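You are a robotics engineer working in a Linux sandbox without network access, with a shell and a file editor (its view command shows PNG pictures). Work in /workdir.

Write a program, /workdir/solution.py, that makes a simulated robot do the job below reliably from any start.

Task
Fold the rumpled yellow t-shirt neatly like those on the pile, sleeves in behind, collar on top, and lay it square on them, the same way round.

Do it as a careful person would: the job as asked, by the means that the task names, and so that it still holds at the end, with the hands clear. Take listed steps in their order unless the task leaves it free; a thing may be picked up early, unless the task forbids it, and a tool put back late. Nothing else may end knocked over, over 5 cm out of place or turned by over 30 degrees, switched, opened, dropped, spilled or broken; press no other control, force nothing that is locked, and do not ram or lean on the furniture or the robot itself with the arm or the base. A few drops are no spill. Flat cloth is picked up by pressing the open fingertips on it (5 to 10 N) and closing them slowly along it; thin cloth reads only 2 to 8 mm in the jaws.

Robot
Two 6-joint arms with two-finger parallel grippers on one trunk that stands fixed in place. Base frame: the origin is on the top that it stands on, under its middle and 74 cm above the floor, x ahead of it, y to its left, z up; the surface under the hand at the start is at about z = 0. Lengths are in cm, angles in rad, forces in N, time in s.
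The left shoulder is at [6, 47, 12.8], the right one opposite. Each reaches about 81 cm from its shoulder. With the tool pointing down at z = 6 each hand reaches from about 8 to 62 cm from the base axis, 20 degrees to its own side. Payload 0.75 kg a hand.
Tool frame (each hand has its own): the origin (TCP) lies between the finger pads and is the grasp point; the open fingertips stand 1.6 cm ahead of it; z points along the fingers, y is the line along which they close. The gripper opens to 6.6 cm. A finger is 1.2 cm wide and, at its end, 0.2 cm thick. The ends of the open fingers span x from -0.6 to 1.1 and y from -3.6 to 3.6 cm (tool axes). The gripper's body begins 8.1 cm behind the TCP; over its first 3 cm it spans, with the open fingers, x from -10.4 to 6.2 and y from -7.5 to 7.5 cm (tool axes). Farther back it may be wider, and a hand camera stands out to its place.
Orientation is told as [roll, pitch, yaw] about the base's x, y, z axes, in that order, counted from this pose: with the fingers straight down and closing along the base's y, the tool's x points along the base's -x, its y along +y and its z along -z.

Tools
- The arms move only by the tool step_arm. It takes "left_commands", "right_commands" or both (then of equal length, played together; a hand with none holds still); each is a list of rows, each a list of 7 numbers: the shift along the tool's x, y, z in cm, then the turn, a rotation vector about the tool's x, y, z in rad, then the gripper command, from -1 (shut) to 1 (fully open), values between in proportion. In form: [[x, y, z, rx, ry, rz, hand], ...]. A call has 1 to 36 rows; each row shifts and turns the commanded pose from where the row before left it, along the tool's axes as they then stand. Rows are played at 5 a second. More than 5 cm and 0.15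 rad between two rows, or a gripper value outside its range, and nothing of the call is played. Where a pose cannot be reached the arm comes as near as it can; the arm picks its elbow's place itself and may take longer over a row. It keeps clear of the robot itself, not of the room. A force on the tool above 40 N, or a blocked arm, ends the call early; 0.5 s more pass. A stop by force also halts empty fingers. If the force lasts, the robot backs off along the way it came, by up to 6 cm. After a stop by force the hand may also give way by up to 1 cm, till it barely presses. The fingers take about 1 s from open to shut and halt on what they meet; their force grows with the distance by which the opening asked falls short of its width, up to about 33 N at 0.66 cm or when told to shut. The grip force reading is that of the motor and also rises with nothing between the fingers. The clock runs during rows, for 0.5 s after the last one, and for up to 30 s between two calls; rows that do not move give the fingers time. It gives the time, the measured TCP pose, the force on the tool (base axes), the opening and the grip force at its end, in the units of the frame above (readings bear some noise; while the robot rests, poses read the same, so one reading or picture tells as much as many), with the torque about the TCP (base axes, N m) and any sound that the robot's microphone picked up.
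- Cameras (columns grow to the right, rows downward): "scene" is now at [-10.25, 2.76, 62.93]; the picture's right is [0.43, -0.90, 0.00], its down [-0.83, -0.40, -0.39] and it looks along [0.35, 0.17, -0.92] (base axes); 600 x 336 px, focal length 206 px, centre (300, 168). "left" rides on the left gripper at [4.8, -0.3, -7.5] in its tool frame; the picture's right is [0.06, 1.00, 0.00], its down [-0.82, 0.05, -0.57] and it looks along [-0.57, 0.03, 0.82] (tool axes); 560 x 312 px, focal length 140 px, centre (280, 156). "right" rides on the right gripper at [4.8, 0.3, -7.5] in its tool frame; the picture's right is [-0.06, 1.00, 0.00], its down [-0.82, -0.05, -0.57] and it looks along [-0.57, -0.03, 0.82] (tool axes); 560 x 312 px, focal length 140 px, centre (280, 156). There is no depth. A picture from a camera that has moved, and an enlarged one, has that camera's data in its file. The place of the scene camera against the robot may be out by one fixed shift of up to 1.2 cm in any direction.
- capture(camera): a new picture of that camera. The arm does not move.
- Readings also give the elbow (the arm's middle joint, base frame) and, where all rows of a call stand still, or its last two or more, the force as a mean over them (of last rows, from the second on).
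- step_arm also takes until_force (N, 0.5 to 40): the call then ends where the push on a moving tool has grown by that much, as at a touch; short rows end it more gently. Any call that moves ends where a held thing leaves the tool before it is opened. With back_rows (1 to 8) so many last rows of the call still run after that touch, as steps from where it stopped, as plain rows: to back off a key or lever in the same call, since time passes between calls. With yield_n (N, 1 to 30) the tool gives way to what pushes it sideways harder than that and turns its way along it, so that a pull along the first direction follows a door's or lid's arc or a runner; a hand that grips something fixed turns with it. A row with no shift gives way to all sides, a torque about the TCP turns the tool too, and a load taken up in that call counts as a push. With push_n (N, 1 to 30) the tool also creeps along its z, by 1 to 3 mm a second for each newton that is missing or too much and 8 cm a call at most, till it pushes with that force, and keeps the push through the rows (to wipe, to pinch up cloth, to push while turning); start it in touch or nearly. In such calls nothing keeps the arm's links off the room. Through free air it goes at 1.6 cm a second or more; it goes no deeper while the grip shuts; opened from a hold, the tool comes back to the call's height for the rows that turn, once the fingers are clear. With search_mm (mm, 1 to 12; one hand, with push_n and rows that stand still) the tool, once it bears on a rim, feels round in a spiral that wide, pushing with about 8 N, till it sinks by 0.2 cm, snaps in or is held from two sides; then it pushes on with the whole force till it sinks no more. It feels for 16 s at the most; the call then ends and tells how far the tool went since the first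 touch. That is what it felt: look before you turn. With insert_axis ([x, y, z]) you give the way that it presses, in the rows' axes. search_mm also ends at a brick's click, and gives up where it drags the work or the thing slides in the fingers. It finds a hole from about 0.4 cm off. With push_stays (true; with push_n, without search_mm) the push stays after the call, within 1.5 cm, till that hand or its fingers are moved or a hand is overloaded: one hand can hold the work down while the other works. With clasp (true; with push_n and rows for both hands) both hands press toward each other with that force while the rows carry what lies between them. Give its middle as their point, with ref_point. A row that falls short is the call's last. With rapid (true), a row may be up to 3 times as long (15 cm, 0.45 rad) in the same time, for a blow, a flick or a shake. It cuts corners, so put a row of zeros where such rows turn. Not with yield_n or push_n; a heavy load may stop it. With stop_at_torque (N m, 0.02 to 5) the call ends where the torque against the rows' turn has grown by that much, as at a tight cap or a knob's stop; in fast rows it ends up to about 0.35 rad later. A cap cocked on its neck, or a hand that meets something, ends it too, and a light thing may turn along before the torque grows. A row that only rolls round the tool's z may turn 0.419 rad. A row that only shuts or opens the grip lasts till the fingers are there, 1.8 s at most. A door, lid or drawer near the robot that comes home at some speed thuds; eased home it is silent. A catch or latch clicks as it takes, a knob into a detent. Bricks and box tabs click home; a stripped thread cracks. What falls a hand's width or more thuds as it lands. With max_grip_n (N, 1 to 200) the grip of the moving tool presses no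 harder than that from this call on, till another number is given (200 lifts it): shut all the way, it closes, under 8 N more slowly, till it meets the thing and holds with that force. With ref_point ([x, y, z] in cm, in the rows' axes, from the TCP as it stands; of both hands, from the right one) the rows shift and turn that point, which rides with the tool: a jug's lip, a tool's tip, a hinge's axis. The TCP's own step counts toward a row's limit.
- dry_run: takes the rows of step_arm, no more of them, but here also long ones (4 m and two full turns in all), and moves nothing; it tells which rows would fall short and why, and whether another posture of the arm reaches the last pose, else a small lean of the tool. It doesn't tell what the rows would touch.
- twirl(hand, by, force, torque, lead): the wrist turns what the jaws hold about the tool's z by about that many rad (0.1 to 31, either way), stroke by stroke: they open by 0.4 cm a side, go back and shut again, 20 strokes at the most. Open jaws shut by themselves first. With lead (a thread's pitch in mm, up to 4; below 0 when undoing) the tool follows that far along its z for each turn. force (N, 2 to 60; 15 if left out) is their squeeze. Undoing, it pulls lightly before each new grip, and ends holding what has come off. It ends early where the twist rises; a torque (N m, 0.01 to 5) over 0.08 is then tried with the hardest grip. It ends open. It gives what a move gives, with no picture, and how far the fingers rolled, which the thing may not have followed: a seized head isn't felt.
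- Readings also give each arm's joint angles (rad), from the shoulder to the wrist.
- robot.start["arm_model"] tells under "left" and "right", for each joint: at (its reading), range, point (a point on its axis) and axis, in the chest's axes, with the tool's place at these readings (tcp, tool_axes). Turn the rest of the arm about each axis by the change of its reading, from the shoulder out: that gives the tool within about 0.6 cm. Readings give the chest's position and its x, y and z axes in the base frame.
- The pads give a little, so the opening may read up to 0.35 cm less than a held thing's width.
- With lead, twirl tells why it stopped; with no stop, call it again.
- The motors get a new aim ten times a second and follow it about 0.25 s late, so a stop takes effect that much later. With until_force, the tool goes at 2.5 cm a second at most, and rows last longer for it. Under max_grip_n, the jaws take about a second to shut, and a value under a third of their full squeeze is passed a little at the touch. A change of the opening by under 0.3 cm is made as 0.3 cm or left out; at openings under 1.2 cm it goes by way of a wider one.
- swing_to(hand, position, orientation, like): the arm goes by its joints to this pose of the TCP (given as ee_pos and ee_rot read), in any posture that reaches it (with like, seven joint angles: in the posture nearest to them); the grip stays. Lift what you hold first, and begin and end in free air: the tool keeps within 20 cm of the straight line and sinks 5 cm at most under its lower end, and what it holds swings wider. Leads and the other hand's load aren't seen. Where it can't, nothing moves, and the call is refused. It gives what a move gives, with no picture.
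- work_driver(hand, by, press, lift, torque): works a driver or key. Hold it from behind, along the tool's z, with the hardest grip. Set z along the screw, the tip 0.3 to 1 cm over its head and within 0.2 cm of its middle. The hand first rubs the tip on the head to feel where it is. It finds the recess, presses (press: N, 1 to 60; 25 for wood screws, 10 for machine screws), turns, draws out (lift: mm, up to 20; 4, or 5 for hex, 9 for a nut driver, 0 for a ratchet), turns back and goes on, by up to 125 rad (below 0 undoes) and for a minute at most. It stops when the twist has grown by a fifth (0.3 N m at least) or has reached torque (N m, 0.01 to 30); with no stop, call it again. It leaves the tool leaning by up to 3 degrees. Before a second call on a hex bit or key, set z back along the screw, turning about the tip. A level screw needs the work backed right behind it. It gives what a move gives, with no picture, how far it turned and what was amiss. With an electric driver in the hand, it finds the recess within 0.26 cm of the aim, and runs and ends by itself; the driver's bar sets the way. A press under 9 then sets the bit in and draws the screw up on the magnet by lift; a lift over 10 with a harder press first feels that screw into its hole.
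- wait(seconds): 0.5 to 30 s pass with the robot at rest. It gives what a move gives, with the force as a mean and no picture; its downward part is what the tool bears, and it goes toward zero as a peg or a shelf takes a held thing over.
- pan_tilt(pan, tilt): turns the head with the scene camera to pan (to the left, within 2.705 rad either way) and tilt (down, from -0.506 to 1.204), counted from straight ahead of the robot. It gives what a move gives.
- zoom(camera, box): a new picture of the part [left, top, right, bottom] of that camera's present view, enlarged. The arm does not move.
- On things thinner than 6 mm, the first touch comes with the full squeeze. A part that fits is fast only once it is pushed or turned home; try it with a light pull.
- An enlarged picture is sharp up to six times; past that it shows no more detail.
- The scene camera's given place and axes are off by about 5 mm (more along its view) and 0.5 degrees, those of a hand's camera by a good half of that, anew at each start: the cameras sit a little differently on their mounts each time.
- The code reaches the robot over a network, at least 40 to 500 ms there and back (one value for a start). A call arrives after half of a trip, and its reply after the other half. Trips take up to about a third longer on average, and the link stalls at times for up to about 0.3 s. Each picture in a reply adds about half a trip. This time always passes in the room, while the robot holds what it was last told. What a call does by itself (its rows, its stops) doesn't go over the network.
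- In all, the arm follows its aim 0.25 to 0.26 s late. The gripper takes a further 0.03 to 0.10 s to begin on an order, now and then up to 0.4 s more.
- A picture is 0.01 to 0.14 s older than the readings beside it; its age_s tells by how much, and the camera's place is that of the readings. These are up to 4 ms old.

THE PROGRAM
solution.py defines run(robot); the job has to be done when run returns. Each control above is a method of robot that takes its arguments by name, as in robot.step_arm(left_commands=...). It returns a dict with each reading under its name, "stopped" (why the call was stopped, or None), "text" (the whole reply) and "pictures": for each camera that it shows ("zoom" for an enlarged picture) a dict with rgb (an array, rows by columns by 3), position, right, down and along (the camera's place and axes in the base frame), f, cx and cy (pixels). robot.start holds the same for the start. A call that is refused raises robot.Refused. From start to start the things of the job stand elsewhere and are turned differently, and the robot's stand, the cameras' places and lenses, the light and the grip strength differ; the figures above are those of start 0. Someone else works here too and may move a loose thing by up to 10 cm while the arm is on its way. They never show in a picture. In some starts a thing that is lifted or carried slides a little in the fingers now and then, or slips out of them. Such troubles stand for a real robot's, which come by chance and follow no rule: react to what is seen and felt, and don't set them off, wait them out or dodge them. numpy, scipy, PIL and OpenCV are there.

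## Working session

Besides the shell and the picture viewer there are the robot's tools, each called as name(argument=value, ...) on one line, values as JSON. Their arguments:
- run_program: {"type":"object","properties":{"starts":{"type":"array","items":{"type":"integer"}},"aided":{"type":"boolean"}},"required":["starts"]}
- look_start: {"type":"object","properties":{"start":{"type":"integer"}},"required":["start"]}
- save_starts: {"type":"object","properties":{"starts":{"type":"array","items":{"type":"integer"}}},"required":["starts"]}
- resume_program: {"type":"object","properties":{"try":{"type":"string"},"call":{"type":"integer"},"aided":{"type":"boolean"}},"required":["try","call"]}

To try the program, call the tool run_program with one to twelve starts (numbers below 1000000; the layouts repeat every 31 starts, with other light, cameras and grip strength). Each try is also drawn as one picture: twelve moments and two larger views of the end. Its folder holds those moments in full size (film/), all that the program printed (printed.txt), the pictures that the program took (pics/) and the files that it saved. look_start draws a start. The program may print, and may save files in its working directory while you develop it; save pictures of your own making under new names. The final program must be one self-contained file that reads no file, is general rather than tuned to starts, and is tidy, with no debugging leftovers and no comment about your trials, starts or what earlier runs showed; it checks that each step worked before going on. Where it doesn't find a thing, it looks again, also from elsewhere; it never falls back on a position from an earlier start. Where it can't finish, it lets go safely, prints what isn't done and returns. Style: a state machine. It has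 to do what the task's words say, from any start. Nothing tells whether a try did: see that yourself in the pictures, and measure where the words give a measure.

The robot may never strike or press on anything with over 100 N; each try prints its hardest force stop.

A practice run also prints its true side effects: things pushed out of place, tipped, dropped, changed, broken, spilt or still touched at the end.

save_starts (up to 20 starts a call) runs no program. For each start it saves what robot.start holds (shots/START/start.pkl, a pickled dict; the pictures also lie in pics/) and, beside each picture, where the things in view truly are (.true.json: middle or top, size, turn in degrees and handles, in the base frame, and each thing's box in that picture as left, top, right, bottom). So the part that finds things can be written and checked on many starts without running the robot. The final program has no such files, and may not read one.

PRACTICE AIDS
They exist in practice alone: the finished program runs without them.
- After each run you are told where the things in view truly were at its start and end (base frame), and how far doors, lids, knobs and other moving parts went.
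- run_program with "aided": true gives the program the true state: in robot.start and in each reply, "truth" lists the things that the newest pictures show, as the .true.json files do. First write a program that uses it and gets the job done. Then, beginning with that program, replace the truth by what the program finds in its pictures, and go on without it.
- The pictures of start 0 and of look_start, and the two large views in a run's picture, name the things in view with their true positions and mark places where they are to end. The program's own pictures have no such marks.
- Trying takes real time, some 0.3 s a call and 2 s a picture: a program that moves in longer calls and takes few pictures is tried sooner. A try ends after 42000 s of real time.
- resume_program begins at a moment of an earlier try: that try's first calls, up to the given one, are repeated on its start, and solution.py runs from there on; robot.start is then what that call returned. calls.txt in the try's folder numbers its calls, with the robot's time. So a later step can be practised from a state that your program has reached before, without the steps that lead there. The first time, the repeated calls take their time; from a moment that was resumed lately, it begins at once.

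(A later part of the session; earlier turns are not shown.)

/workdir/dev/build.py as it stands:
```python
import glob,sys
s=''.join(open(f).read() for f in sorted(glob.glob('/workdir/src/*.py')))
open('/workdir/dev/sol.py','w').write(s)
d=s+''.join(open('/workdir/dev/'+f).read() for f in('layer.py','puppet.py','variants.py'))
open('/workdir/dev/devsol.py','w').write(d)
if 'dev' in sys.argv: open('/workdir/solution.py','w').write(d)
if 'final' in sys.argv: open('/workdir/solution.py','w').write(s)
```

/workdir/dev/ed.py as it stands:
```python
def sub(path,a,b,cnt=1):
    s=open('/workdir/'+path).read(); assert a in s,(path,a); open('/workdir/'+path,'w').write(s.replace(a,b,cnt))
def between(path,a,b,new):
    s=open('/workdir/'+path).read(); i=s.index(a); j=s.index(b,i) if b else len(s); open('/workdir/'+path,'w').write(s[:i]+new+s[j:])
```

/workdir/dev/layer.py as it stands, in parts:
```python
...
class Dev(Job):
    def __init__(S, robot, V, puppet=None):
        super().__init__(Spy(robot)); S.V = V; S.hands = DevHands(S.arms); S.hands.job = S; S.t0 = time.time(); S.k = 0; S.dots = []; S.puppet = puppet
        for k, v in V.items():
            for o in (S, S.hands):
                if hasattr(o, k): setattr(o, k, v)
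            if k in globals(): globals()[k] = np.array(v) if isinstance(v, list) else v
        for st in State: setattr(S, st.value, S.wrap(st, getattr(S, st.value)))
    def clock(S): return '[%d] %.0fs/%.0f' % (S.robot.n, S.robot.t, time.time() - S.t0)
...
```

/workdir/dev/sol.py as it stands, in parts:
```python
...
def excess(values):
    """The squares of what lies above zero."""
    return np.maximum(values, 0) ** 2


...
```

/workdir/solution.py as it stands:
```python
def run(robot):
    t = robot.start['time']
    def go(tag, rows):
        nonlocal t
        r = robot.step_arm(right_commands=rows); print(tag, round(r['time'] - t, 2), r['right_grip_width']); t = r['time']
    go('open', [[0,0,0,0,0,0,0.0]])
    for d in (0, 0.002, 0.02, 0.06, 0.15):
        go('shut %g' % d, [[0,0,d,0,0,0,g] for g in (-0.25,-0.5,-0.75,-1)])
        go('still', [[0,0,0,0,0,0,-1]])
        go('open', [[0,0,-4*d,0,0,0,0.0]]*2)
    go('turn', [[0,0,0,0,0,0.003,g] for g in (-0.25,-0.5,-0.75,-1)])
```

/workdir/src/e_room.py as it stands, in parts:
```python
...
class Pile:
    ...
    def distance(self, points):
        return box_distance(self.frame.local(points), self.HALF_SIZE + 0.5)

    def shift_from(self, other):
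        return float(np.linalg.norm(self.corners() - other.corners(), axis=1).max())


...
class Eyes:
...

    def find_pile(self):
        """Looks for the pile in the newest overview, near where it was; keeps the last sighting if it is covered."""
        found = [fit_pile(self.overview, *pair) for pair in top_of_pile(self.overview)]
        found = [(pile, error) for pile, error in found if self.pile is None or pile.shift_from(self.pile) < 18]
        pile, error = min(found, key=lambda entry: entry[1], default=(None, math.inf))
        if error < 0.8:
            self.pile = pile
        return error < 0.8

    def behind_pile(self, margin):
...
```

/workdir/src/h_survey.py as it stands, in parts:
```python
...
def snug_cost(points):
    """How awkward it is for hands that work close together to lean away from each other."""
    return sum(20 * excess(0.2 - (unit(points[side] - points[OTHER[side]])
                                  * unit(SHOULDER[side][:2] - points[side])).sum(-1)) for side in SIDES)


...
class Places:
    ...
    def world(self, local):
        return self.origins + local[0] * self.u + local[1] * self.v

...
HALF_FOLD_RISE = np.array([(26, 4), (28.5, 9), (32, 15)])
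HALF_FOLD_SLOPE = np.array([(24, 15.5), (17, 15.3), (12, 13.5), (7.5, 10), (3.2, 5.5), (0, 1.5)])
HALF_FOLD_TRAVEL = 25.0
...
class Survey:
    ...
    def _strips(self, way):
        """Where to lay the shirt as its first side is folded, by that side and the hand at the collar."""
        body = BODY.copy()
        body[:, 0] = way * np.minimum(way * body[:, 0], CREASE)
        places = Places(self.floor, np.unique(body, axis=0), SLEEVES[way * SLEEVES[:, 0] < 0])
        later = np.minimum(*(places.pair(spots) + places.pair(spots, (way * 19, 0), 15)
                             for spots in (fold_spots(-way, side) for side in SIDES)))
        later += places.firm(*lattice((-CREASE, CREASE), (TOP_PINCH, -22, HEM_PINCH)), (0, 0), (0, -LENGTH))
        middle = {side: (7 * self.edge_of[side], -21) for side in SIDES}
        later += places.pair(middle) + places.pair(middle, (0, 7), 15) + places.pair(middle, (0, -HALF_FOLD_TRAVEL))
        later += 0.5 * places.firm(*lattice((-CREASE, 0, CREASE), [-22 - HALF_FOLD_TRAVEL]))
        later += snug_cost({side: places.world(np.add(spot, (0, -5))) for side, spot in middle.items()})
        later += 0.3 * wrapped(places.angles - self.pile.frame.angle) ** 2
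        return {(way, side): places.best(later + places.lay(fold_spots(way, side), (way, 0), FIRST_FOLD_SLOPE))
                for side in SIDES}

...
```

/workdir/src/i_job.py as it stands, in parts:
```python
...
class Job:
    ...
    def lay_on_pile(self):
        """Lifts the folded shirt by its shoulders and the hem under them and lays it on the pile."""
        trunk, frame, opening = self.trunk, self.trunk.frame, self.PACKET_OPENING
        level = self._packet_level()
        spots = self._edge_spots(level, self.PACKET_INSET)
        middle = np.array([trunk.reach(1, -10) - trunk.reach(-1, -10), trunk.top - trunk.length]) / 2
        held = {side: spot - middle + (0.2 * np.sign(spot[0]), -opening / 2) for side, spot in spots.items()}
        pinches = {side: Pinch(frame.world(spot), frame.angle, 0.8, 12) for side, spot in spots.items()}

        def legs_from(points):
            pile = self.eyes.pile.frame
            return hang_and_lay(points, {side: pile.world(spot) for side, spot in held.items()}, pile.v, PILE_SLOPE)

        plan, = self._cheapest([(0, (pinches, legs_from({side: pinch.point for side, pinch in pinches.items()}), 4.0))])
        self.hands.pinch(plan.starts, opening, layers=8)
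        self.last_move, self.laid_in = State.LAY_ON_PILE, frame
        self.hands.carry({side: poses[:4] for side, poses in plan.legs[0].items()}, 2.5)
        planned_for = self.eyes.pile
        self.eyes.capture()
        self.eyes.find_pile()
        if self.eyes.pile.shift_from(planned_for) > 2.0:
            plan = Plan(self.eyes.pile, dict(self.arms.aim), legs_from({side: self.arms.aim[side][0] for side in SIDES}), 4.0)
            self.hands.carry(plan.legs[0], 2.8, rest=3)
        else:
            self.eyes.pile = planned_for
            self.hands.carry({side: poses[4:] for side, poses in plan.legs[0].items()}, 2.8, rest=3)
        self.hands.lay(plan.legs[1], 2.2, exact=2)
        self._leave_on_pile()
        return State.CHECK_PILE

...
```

```bash
cd /workdir; python - <<'E'
import sys; sys.path.insert(0,'dev')
from ed import *
sub('src/h_survey.py','''        later += snug_cost(''','''        later += sum(0.15 * excess(11 - self.pile.distance(places.world((u, -21 - HALF_FOLD_TRAVEL)))) for u in (-9, 9))
        later += snug_cost(''')
sub('src/e_room.py','''    def find_pile(self):
        """Looks for the pile in the newest overview, near where it was; keeps the last sighting if it is covered."""''','''    def find_pile(self, tolerance=0.8):
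        """Looks for the pile in the newest overview, near where it was; keeps the last sighting if it is covered."""''')
sub('src/e_room.py','''        if error < 0.8:
            self.pile = pile
        return error < 0.8
''','''        if error < tolerance:
            self.pile = pile
        return error
''')
sub('src/i_job.py','''        self.eyes.find_pile()
        if self.eyes.pile.shift_from(planned_for)''','''        self.eyes.find_pile(0.35)
        if self.eyes.pile.shift_from(planned_for)''')
sub('dev/layer.py',"        for st in State: setattr","""        find = S.eyes.find_pile
        def logged(*a):
            p = S.eyes.pile; e = find(*a); d = S.eyes.pile.shift_from(p) if p else 0
            if a or d > .5 or e > .3: print('   find_pile err %.2f shift %.1f' % (e, d))
            return e
        S.eyes.find_pile = logged
        for st in State: setattr""")
E
cat > dev/variants.py <<'E'


BASE = dict(air=0, verbose=1, TIME_LIMIT=118, MOST_SETBACKS=2, refolds=3, lenient=1)
HIGH = dict(HALF_FOLD_RISE=[(25.5, 4), (27, 10), (29, 17.5)], HALF_FOLD_SLOPE=[(24, 17.7), (18, 17), (12.5, 14), (7.5, 10), (3.2, 5.5), (0, 1.5)])
LOW = dict(HALF_FOLD_TRAVEL=23.0, HALF_FOLD_RISE=[(25, 4), (29, 8.5), (35, 12)], HALF_FOLD_SLOPE=[(24, 12.3), (15, 12.3), (9, 12), (5.5, 9), (2.5, 5.3), (0, 1.5)])
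RIM, ASTRIDE, SWEPT = dict(outer=-0.3), dict(outer=1.0, PACKET_OPENING=5.0, roll=0.12), dict(sweep=(2.4, 3.0))
VAR = {25: {}, 9: {**RIM}, 24: {**ASTRIDE, **SWEPT}, 4: {**HIGH, 'PACKET_OPENING': 5.8}, 5: {**LOW, **RIM, **SWEPT},
       14: {**ASTRIDE}, 30: {**HIGH, **RIM}, 21: {**LOW, **ASTRIDE, 'roll': 0, **SWEPT}, 12: {**SWEPT, 'PACKET_OPENING': 3.6},
       15: {**HIGH, **ASTRIDE, **SWEPT}, 19: {**LOW}, 13: {**RIM, 'PACKET_OPENING': 5.5}}
E
python dev/build.py dev; python dev/fake.py 25,30,0,2,5,13,19,28 "dict(TIME_LIMIT=400,**D.VAR[21])" 2>&1 | grep -v 'press\|laid\|strips\|CALIB' | cut -c1-210 | grep -A1 'HALF\|====\|SETB\|Not done\|Trace\|Error\|find_pile' | grep -v '^--\|look area 3\|HALF'
```

```text
===== 25
   plan [0.0] 5.9 [] {'l': [(-52, 30), (-52, 36), (-52, 36)], 'r': [(108, 50), (108, 72), (108, 36)]} 0.1s
   find_pile err 0.24 shift 0.0
[119] 189s/5 CHECK_PILE
===== 30
   plan [0.0] 17.3 [] {'l': [(-45, 30), (-45, 36), (-45, 36)], 'r': [(95, 50), (75, 84), (75, 24)]} 0.2s
   find_pile err 0.28 shift 0.0
[118] 188s/6 CHECK_PILE
===== 0
   plan [0.0] 4.2 [] {'l': [(-75, 30), (-75, 36), (-75, 36)], 'r': [(95, 40), (75, 60), (75, 24)]} 0.2s
   find_pile err 0.26 shift 0.0
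[122] 200s/7 CHECK_PILE
===== 2
   plan [0.0] 6.5 [] {'l': [(-60, 30), (-60, 36), (-60, 36)], 'r': [(100, 50), (80, 72), (80, 24)]} 0.2s
   find_pile err 0.27 shift 0.0
[120] 190s/6 CHECK_PILE
===== 5
   plan [0.0] 5.0 [] {'l': [(-53, 30), (-53, 36), (-53, 36)], 'r': [(-63, 30), (-63, 60), (-63, 12)]} 0.2s
   find_pile err 0.26 shift 0.0
[116] 187s/7 CHECK_PILE
===== 13
   plan [0.0] 3.0 [] {'l': [(-53, 30), (-53, 36), (-53, 36)], 'r': [(127, 30), (127, 60), (127, 36)]} 0.2s
   find_pile err 0.26 shift 0.0
[116] 188s/7 CHECK_PILE
===== 19
   plan [0.0] 5.4 [] {'l': [(40, 25), (40, 48), (40, 12)], 'r': [(-160, 10), (180, 12), (180, 12)]} 0.2s
   find_pile err 0.19 shift 0.0
[118] 192s/7 CHECK_PILE
===== 28
   plan [0.0] 3.0 [] {'l': [(-67, 30), (-67, 36), (-67, 36)], 'r': [(103, 50), (103, 72), (103, 36)]} 0.2s
   find_pile err 0.24 shift 0.0
[119] 190s/7 CHECK_PILE
```

```bash
cd /workdir && ls -la solution.py && wc -l solution.py src/*.py && cat dev/variants.py && python -c "import ast;ast.parse(open('solution.py').read());print('ok')"
```

```text
-rw-r--r-- 1 agent agent 103426 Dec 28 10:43 solution.py
  1943 solution.py
   167 src/a_geometry.py
   128 src/b_motion.py
   116 src/c_vision.py
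   127 src/d_pattern.py
   248 src/e_room.py
   157 src/f_plan.py
   133 src/g_hands.py
   196 src/h_survey.py
   444 src/i_job.py
  3659 total


BASE = dict(air=0, verbose=1, TIME_LIMIT=118, MOST_SETBACKS=2, refolds=3, lenient=1)
HIGH = dict(HALF_FOLD_RISE=[(25.5, 4), (27, 10), (29, 17.5)], HALF_FOLD_SLOPE=[(24, 17.7), (18, 17), (12.5, 14), (7.5, 10), (3.2, 5.5), (0, 1.5)])
LOW = dict(HALF_FOLD_TRAVEL=23.0, HALF_FOLD_RISE=[(25, 4), (29, 8.5), (35, 12)], HALF_FOLD_SLOPE=[(24, 12.3), (15, 12.3), (9, 12), (5.5, 9), (2.5, 5.3), (0, 1.5)])
RIM, ASTRIDE, SWEPT = dict(outer=-0.3), dict(outer=1.0, PACKET_OPENING=5.0, roll=0.12), dict(sweep=(2.4, 3.0))
VAR = {25: {}, 9: {**RIM}, 24: {**ASTRIDE, **SWEPT}, 4: {**HIGH, 'PACKET_OPENING': 5.8}, 5: {**LOW, **RIM, **SWEPT},
       14: {**ASTRIDE}, 30: {**HIGH, **RIM}, 21: {**LOW, **ASTRIDE, 'roll': 0, **SWEPT}, 12: {**SWEPT, 'PACKET_OPENING': 3.6},
       15: {**HIGH, **ASTRIDE, **SWEPT}, 19: {**LOW}, 13: {**RIM, 'PACKET_OPENING': 5.5}}
ok
```

run_program(starts=[25,9,24,4,5,14,30,21,12,15,19,13])

```text
start 25: the program ran to its end; ended at 275 s after 171 calls; force stops 0; side effects: none; picture: runs/015_start25/film.png
truly, at the start (base frame, cm): yellow t-shirt middle [7.6, 15.0, 2.6], its own corners (two of the hem, then the upper outer ends) [[9.4, 14.5, 0.1], [5.4, 19.9, 0.1], [2.9, 23.2, 0.5], [14.9, 8.4, 0.1]], the middle of its top edge [6.3, 26.4, 0.1], 24% lying open; folded yellow t-shirt middle [24.6, -21.5, 5.2], turned -68.0 degrees; folded yellow t-shirt middle [25.0, -21.2, 3.1], turned -67.0 degrees; folded yellow t-shirt middle [24.7, -21.8, 1.0], turned -69.0 degrees; lunch box lid middle [47.7, 56.9, 6.7], turned to -0.0 degrees (shut 0.0, open 105.0); lunch box middle [48.0, 57.0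, 2.2], turned -78.0 degrees; water bottle middle [48.0, -85.0, 10.7], turned -78.0 degrees
truly, at the end (base frame, cm): yellow t-shirt middle [20.0, -20.2, 6.1], its own corners (two of the hem, then the upper outer ends) [[10.2, -9.6, 0.9], [21.1, -10.9, 3.3], [27.6, -23.2, 6.3], [19.9, -17.8, 7.4]], the middle of its top edge [33.2, -19.3, 6.5], 37% lying open; lunch box lid middle [47.7, 56.9, 6.7], turned to -0.0 degrees (shut 0.0, open 105.0); lunch box middle [48.0, 57.0, 2.2], turned -78.0 degrees; folded yellow t-shirt middle [24.6, -21.5, 5.2], turned -68.0 degrees; folded yellow t-shirt middle [25.0, -21.2, 3.1], turned -67.0 degrees; folded yellow t-shirt middle [24.7, -21.8, 1.0], turned -69.0 degrees; water bottle middle [48.0, -85.0, 10.7], turned -78.0 degrees
truly, parts that move: lunch box lid turns from 0 (shut) to 105 (open) degrees: -0 at the start, -0 to -0 on the way, -0 at the end

start 9: the program ran to its end; ended at 267 s after 176 calls; force stops 0; side effects: none; picture: runs/015_start9/film.png
truly, at the start (base frame, cm): yellow t-shirt middle [12.2, 20.8, 2.6], its own corners (two of the hem, then the upper outer ends) [[13.9, 20.0, 0.1], [11.0, 26.0, 0.1], [9.2, 29.8, 0.5], [18.1, 12.9, 0.1]], the middle of its top edge [13.2, 32.3, 0.1], 24% lying open; folded yellow t-shirt middle [26.7, -23.2, 5.2], turned -73.0 degrees; lunch box lid middle [52.7, 61.9, 6.7], turned to -0.0 degrees (shut 0.0, open 105.0); folded yellow t-shirt middle [27.1, -22.5, 3.1], turned -72.0 degrees; folded yellow t-shirt middle [26.8, -23.0, 1.0], turned -75.0 degrees; lunch box middle [53.0, 62.0, 2.2], turned -78.0 degrees; water bottle middle [53.0, -80.0, 10.7], turned -78.0 degrees
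truly, at the end (base frame, cm): yellow t-shirt middle [21.5, -21.1, 5.8], its own corners (two of the hem, then the upper outer ends) [[9.9, -6.1, 0.3], [21.0, -11.1, 1.9], [27.3, -33.6, 0.1], [28.1, -21.4, 6.6]], the middle of its top edge [34.8, -19.2, 6.4], 42% lying open; lunch box lid middle [52.7, 61.9, 6.7], turned to -0.0 degrees (shut 0.0, open 105.0); folded yellow t-shirt middle [26.7, -23.2, 5.2], turned -73.0 degrees; folded yellow t-shirt middle [27.1, -22.5, 3.1], turned -72.0 degrees; folded yellow t-shirt middle [26.8, -23.0, 1.0], turned -75.0 degrees; lunch box middle [53.0, 62.0, 2.2], turned -78.0 degrees; water bottle middle [53.0, -80.0, 10.7], turned -78.0 degrees
truly, parts that move: lunch box lid turns from 0 (shut) to 105 (open) degrees: -0 at the start, -0 to -0 on the way, -0 at the end

start 24: the program ran to its end; ended at 138 s after 85 calls; force stops 0; side effects: none; picture: runs/015_start24/film.png
truly, at the start (base frame, cm): yellow t-shirt middle [18.5, 20.9, 2.6], its own corners (two of the hem, then the upper outer ends) [[20.4, 20.4, 0.1], [16.3, 25.7, 0.1], [13.7, 29.1, 0.5], [26.0, 14.4, 0.1]], the middle of its top edge [17.1, 32.3, 0.1], 24% lying open; water bottle middle [53.0, -80.0, 10.7], turned -78.0 degrees; folded yellow t-shirt middle [13.9, -23.2, 5.2], turned -92.0 degrees; folded yellow t-shirt middle [14.5, -22.9, 3.1], turned -91.0 degrees; folded yellow t-shirt middle [13.9, -23.7, 1.0], turned -94.0 degrees
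truly, at the end (base frame, cm): yellow t-shirt middle [30.1, 10.3, 1.3], its own corners (two of the hem, then the upper outer ends) [[15.8, -6.7, 0.2], [29.0, -7.6, 0.7], [40.2, 20.5, 0.2], [47.0, 8.3, 1.0]], the middle of its top edge [32.2, 26.8, 0.2], 43% lying open; lunch box lid middle [52.7, 61.9, 6.7], turned to -0.0 degrees (shut 0.0, open 105.0); lunch box middle [53.0, 62.0, 2.2], turned -78.0 degrees; folded yellow t-shirt middle [13.9, -23.2, 5.2], turned -92.0 degrees; folded yellow t-shirt middle [14.5, -22.9, 3.1], turned -91.0 degrees; folded yellow t-shirt middle [13.9, -23.7, 1.0], turned -94.0 degrees; water bottle middle [53.0, -80.0, 10.7], turned -78.0 degrees
truly, parts that move: lunch box lid turns from 0 (shut) to 105 (open) degrees: -0 at the start, -0 to -0 on the way, -0 at the end

start 4: the program ran to its end; ended at 133 s after 78 calls; force stops 0; side effects: none; picture: runs/015_start4/film.png
truly, at the start (base frame, cm): yellow t-shirt middle [19.5, 13.5, 2.6], its own corners (two of the hem, then the upper outer ends) [[21.3, 12.9, 0.1], [17.7, 18.5, 0.1], [15.3, 22.1, 0.5], [26.4, 6.4, 0.1]], the middle of its top edge [19.0, 25.0, 0.1], 24% lying open; folded yellow t-shirt middle [23.5, -18.7, 5.2], turned -112.0 degrees; folded yellow t-shirt middle [24.0, -18.4, 3.1], turned -111.0 degrees; folded yellow t-shirt middle [23.3, -18.6, 1.0], turned -113.0 degrees; lunch box lid middle [52.7, 56.9, 6.7], turned to -0.0 degrees (shut 0.0, open 105.0); water bottle middle [53.0, -85.0, 10.7], turned -78.0 degrees; lunch box middle [53.0, 57.0, 2.2], turned -78.0 degrees
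truly, at the end (base frame, cm): yellow t-shirt middle [27.5, 15.1, 0.6], its own corners (two of the hem, then the upper outer ends) [[46.8, 22.1, 0.2], [36.0, 38.1, 2.0], [39.7, 9.4, 0.9], [28.5, -6.8, 0.2]], the middle of its top edge [15.1, 0.0, 1.3], 58% lying open; lunch box lid middle [52.7, 56.9, 6.7], turned to -0.0 degrees (shut 0.0, open 105.0); lunch box middle [53.0, 57.0, 2.2], turned -78.0 degrees; folded yellow t-shirt middle [23.5, -18.7, 5.2], turned -112.0 degrees; folded yellow t-shirt middle [24.0, -18.4, 3.1], turned -111.0 degrees; folded yellow t-shirt middle [23.3, -18.6, 1.0], turned -113.0 degrees; lid middle [53.0, -85.0, 21.0], turned -78.0 degrees
truly, parts that move: lunch box lid turns from 0 (shut) to 105 (open) degrees: -0 at the start, -0 to -0 on the way, -0 at the end

start 5: the program ran to its end; ended at 268 s after 160 calls; force stops 0; side effects: none; picture: runs/015_start5/film.png
truly, at the start (base frame, cm): yellow t-shirt middle [13.0, 19.6, 2.6], its own corners (two of the hem, then the upper outer ends) [[14.5, 18.4, 0.1], [13.2, 25.0, 0.1], [12.4, 29.1, 0.5], [16.8, 10.5, 0.1]], the middle of its top edge [16.9, 30.5, 0.1], 24% lying open; water bottle middle [53.0, -75.0, 10.7], turned -78.0 degrees; folded yellow t-shirt middle [22.7, -22.1, 5.2], turned -58.0 degrees; folded yellow t-shirt middle [22.8, -21.8, 3.1], turned -56.0 degrees; folded yellow t-shirt middle [22.7, -22.6, 1.0], turned -59.0 degrees; lunch box lid middle [52.7, 66.9, 6.7], turned to -0.0 degrees (shut 0.0, open 105.0); lunch box middle [53.0, 67.0, 2.2], turned -78.0 degrees
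truly, at the end (base frame, cm): yellow t-shirt middle [17.1, -20.4, 5.9], its own corners (two of the hem, then the upper outer ends) [[11.3, -15.6, 0.1], [19.1, -10.9, 3.1], [18.5, -24.9, 7.4], [10.1, -12.4, 0.9]], the middle of its top edge [29.7, -16.5, 6.4], 33% lying open; folded yellow t-shirt middle [22.7, -22.1, 5.2], turned -58.0 degrees; lunch box lid middle [52.7, 66.9, 6.7], turned to -0.0 degrees (shut 0.0, open 105.0); lid middle [53.0, -75.0, 21.0], turned -78.0 degrees; folded yellow t-shirt middle [22.8, -21.8, 3.1], turned -56.0 degrees; folded yellow t-shirt middle [22.7, -22.6, 1.0], turned -59.0 degrees; lunch box middle [53.0, 67.0, 2.2], turned -78.0 degrees; water bottle middle [53.0, -75.0, 10.7], turned -78.0 degrees
truly, parts that move: lunch box lid turns from 0 (shut) to 105 (open) degrees: -0 at the start, -0 to -0 on the way, -0 at the end

start 14: the program ran to its end; ended at 131 s after 74 calls; force stops 0; side effects: none; picture: runs/015_start14/film.png
truly, at the start (base frame, cm): yellow t-shirt middle [18.6, 8.4, 2.6], its own corners (two of the hem, then the upper outer ends) [[20.3, 7.8, 0.1], [16.8, 13.5, 0.1], [14.5, 17.0, 0.5], [25.3, 1.2, 0.1]], the middle of its top edge [18.2, 19.9, 0.1], 24% lying open; folded yellow t-shirt middle [29.6, -24.9, 5.2], turned -82.0 degrees; folded yellow t-shirt middle [30.3, -23.8, 3.1], turned -81.0 degrees; folded yellow t-shirt middle [29.8, -24.5, 1.0], turned -83.0 degrees
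truly, at the end (base frame, cm): yellow t-shirt middle [34.4, 7.9, 0.6], its own corners (two of the hem, then the upper outer ends) [[10.6, 20.2, 0.7], [14.4, -7.8, 2.1], [44.0, -9.4, 0.7], [36.7, 22.7, 3.4]], the middle of its top edge [53.4, 10.6, 0.2], 87% lying open; lunch box lid middle [52.7, 51.9, 6.7], turned to -0.0 degrees (shut 0.0, open 105.0); folded yellow t-shirt middle [29.6, -24.9, 5.2], turned -82.0 degrees; lunch box middle [53.0, 52.0, 2.2], turned -78.0 degrees; folded yellow t-shirt middle [30.3, -23.8, 3.1], turned -81.0 degrees; folded yellow t-shirt middle [29.8, -24.5, 1.0], turned -83.0 degrees
truly, parts that move: lunch box lid turns from 0 (shut) to 105 (open) degrees: -0 at the start, -0 to -0 on the way, -0 at the end

start 30: the program ran to its end; ended at 286 s after 154 calls; force stops 0; side effects: none; picture: runs/015_start30/film.png
truly, at the start (base frame, cm): yellow t-shirt middle [12.1, 11.6, 2.6], its own corners (two of the hem, then the upper outer ends) [[13.5, 10.4, 0.1], [12.4, 17.0, 0.1], [11.7, 21.1, 0.5], [15.5, 2.4, 0.1]], the middle of its top edge [16.3, 22.4, 0.1], 24% lying open; water bottle middle [48.0, -80.0, 10.7], turned -78.0 degrees; folded yellow t-shirt middle [20.6, -18.9, 5.2], turned -120.0 degrees; folded yellow t-shirt middle [21.1, -18.3, 3.1], turned -119.0 degrees; lunch box lid middle [47.7, 61.9, 6.7], turned to -0.0 degrees (shut 0.0, open 105.0); folded yellow t-shirt middle [20.3, -18.6, 1.0], turned -122.0 degrees; lunch box middle [48.0, 62.0, 2.2], turned -78.0 degrees
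truly, at the end (base frame, cm): yellow t-shirt middle [20.4, -13.9, 7.3], its own corners (two of the hem, then the upper outer ends) [[31.7, -16.3, 7.6], [16.5, -2.6, 3.2], [13.2, -28.4, 0.1], [21.4, -15.1, 6.3]], the middle of its top edge [28.7, -19.9, 6.5], 31% lying open; lunch box lid middle [47.7, 61.9, 6.7], turned to -0.0 degrees (shut 0.0, open 105.0); lunch box middle [48.0, 62.0, 2.2], turned -78.0 degrees; folded yellow t-shirt middle [21.0, -18.8, 5.2], turned -117.0 degrees; folded yellow t-shirt middle [21.5, -18.2, 3.1], turned -116.0 degrees; folded yellow t-shirt middle [20.8, -18.1, 1.0], turned -120.0 degrees; water bottle middle [48.0, -80.0, 10.7], turned -78.0 degrees
truly, parts that move: lunch box lid turns from 0 (shut) to 105 (open) degrees: -0 at the start, -0 to -0 on the way, -0 at the end

start 21: the program ran to its end; ended at 265 s after 155 calls; force stops 0; side effects: shirt is still touched; picture: runs/015_start21/film.png
truly, at the start (base frame, cm): yellow t-shirt middle [2.4, 16.9, 2.6], its own corners (two of the hem, then the upper outer ends) [[4.3, 16.5, 0.1], [0.1, 21.7, 0.1], [-2.5, 25.0, 0.5], [10.0, 10.5, 0.1]], the middle of its top edge [0.8, 28.3, 0.1], 24% lying open; water bottle middle [43.0, -75.0, 10.7], turned -78.0 degrees; lunch box lid middle [42.7, 66.9, 6.7], turned to -0.0 degrees (shut 0.0, open 105.0); folded yellow t-shirt middle [10.8, -20.8, 5.2], turned -74.0 degrees; lunch box middle [43.0, 67.0, 2.2], turned -78.0 degrees; folded yellow t-shirt middle [11.2, -20.1, 3.1], turned -73.0 degrees; folded yellow t-shirt middle [10.9, -20.6, 1.0], turned -75.0 degrees
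truly, at the end (base frame, cm): yellow t-shirt middle [7.3, -16.7, 5.9], its own corners (two of the hem, then the upper outer ends) [[6.7, 0.0, 0.5], [7.1, -7.2, 0.2], [8.3, -34.1, 0.1], [6.8, -17.9, 7.6]], the middle of its top edge [19.9, -17.6, 6.4], 37% lying open; folded yellow t-shirt middle [10.8, -20.8, 5.2], turned -74.0 degrees; folded yellow t-shirt middle [11.2, -20.1, 3.1], turned -73.0 degrees; folded yellow t-shirt middle [10.9, -20.6, 1.0], turned -75.0 degrees; lunch box lid middle [42.7, 66.9, 6.7], turned to -0.0 degrees (shut 0.0, open 105.0); lunch box middle [43.0, 67.0, 2.2], turned -78.0 degrees
truly, parts that move: lunch box lid turns from 0 (shut) to 105 (open) degrees: -0 at the start, -0 to -0 on the way, -0 at the end

start 12: the program ran to its end; ended at 144 s after 78 calls; force stops 0; side effects: none; picture: runs/015_start12/film.png
truly, at the start (base frame, cm): yellow t-shirt middle [17.2, 20.6, 2.6], its own corners (two of the hem, then the upper outer ends) [[18.6, 19.3, 0.1], [17.7, 26.0, 0.1], [17.1, 30.1, 0.5], [20.4, 11.3, 0.1]], the middle of its top edge [21.7, 31.2, 0.1], 24% lying open; folded yellow t-shirt middle [30.0, -26.0, 5.2], turned -102.0 degrees; folded yellow t-shirt middle [30.6, -26.3, 3.1], turned -101.0 degrees; folded yellow t-shirt middle [29.9, -26.6, 1.0], turned -104.0 degrees; lunch box lid middle [52.7, 61.9, 6.7], turned to -0.0 degrees (shut 0.0, open 105.0); water bottle middle [53.0, -80.0, 10.7], turned -78.0 degrees; lunch box middle [53.0, 62.0, 2.2], turned -78.0 degrees
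truly, at the end (base frame, cm): yellow t-shirt middle [32.5, 6.1, 0.5], its own corners (two of the hem, then the upper outer ends) [[8.7, 16.9, 0.4], [12.7, -9.7, 1.1], [44.3, -7.1, 0.7], [41.7, 27.4, 0.3]], the middle of its top edge [51.8, 9.5, 0.2], 90% lying open; folded yellow t-shirt middle [30.0, -26.0, 5.2], turned -102.0 degrees; folded yellow t-shirt middle [30.6, -26.3, 3.1], turned -101.0 degrees; lunch box lid middle [52.7, 61.9, 6.7], turned to -0.0 degrees (shut 0.0, open 105.0); folded yellow t-shirt middle [29.9, -26.6, 1.0], turned -104.0 degrees; lunch box middle [53.0, 62.0, 2.2], turned -78.0 degrees; lid middle [53.0, -80.0, 21.0], turned -78.0 degrees; water bottle middle [53.0, -80.0, 10.7], turned -78.0 degrees
truly, parts that move: lunch box lid turns from 0 (shut) to 105 (open) degrees: -0 at the start, -0 to -0 on the way, -0 at the end

start 15: the program ran to its end; ended at 134 s after 63 calls; force stops 0; side effects: none; picture: runs/015_start15/film.png
truly, at the start (base frame, cm): yellow t-shirt middle [18.9, 8.7, 2.6], its own corners (two of the hem, then the upper outer ends) [[20.7, 8.3, 0.1], [16.5, 13.5, 0.1], [13.8, 16.7, 0.5], [26.5, 2.4, 0.1]], the middle of its top edge [17.1, 20.1, 0.1], 24% lying open; folded yellow t-shirt middle [14.0, -22.6, 5.2], turned -88.0 degrees; folded yellow t-shirt middle [14.7, -21.9, 3.1], turned -87.0 degrees; lunch box lid middle [52.7, 51.9, 6.7], turned to -0.0 degrees (shut 0.0, open 105.0); folded yellow t-shirt middle [14.1, -22.8, 1.0], turned -90.0 degrees; lunch box middle [53.0, 52.0, 2.2], turned -78.0 degrees
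truly, at the end (base frame, cm): yellow t-shirt middle [37.0, 1.0, 0.7], its own corners (two of the hem, then the upper outer ends) [[26.4, 24.7, 0.9], [11.0, 2.2, 1.3], [34.3, -18.7, 1.4], [50.0, 9.9, 0.1]], the middle of its top edge [53.0, -9.4, 0.2], 84% lying open; lunch box lid middle [52.7, 51.9, 6.7], turned to -0.0 degrees (shut 0.0, open 105.0); lunch box middle [53.0, 52.0, 2.2], turned -78.0 degrees; folded yellow t-shirt middle [14.0, -22.6, 5.2], turned -88.0 degrees; folded yellow t-shirt middle [14.7, -21.9, 3.1], turned -87.0 degrees; folded yellow t-shirt middle [14.1, -22.8, 1.0], turned -90.0 degrees
truly, parts that move: lunch box lid turns from 0 (shut) to 105 (open) degrees: -0 at the start, -0 to -0 on the way, -0 at the end

start 19: the program ran to its end; ended at 250 s after 142 calls; force stops 0; side effects: shirt is still touched; picture: runs/015_start19/film.png
truly, at the start (base frame, cm): yellow t-shirt middle [3.5, 21.2, 2.6], its own corners (two of the hem, then the upper outer ends) [[5.1, 20.1, 0.1], [3.2, 26.5, 0.1], [1.9, 30.5, 0.5], [8.1, 12.4, 0.1]], the middle of its top edge [6.3, 32.3, 0.1], 24% lying open; lunch box lid middle [42.7, 61.9, 6.7], turned to -0.0 degrees (shut 0.0, open 105.0); lunch box middle [43.0, 62.0, 2.2], turned -78.0 degrees; water bottle middle [43.0, -80.0, 10.7], turned -78.0 degrees; folded yellow t-shirt middle [5.6, -21.7, 5.2], turned -96.0 degrees
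truly, at the end (base frame, cm): yellow t-shirt middle [3.3, -16.1, 5.8], its own corners (two of the hem, then the upper outer ends) [[9.5, 0.6, 0.9], [7.7, -8.6, 0.4], [-5.0, -31.0, 0.1], [3.3, -18.9, 7.1]], the middle of its top edge [13.4, -25.3, 6.4], 37% lying open; folded yellow t-shirt middle [6.1, -21.5, 5.2], turned -104.0 degrees; folded yellow t-shirt middle [6.3, -21.7, 3.1], turned -95.0 degrees; folded yellow t-shirt middle [5.6, -22.5, 1.0], turned -98.0 degrees; lunch box lid middle [42.7, 61.9, 6.7], turned to -0.0 degrees (shut 0.0, open 105.0); lunch box middle [43.0, 62.0, 2.2], turned -78.0 degrees
truly, parts that move: lunch box lid turns from 0 (shut) to 105 (open) degrees: -0 at the start, -0 to -0 on the way, -0 at the end

start 13: the program ran to its end; ended at 128 s after 64 calls; force stops 0; side effects: none; picture: runs/015_start13/film.png
truly, at the start (base frame, cm): yellow t-shirt middle [24.5, 3.7, 2.6], its own corners (two of the hem, then the upper outer ends) [[25.9, 2.4, 0.1], [25.1, 9.0, 0.1], [24.5, 13.2, 0.5], [27.6, -5.6, 0.1]], the middle of its top edge [29.1, 14.3, 0.1], 24% lying open; folded yellow t-shirt middle [28.6, -32.8, 5.2], turned -57.0 degrees; folded yellow t-shirt middle [28.7, -32.5, 3.1], turned -56.0 degrees; folded yellow t-shirt middle [28.6, -33.4, 1.0], turned -59.0 degrees; lunch box lid middle [52.7, 51.9, 6.7], turned to -0.0 degrees (shut 0.0, open 105.0)
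truly, at the end (base frame, cm): yellow t-shirt middle [33.4, 10.5, 0.6], its own corners (two of the hem, then the upper outer ends) [[12.7, 24.5, 1.2], [10.4, -0.1, 0.7], [41.1, -6.2, 0.1], [39.2, 25.0, 3.0]], the middle of its top edge [52.3, 9.8, 0.2], 86% lying open; folded yellow t-shirt middle [28.6, -32.8, 5.2], turned -57.0 degrees; folded yellow t-shirt middle [28.7, -32.5, 3.1], turned -56.0 degrees; lunch box lid middle [52.7, 51.9, 6.7], turned to -0.0 degrees (shut 0.0, open 105.0); folded yellow t-shirt middle [28.6, -33.4, 1.0], turned -59.0 degrees; lunch box middle [53.0, 52.0, 2.2], turned -78.0 degrees
truly, parts that move: lunch box lid turns from 0 (shut) to 105 (open) degrees: -0 at the start, -0 to -0 on the way, -0 at the end
```

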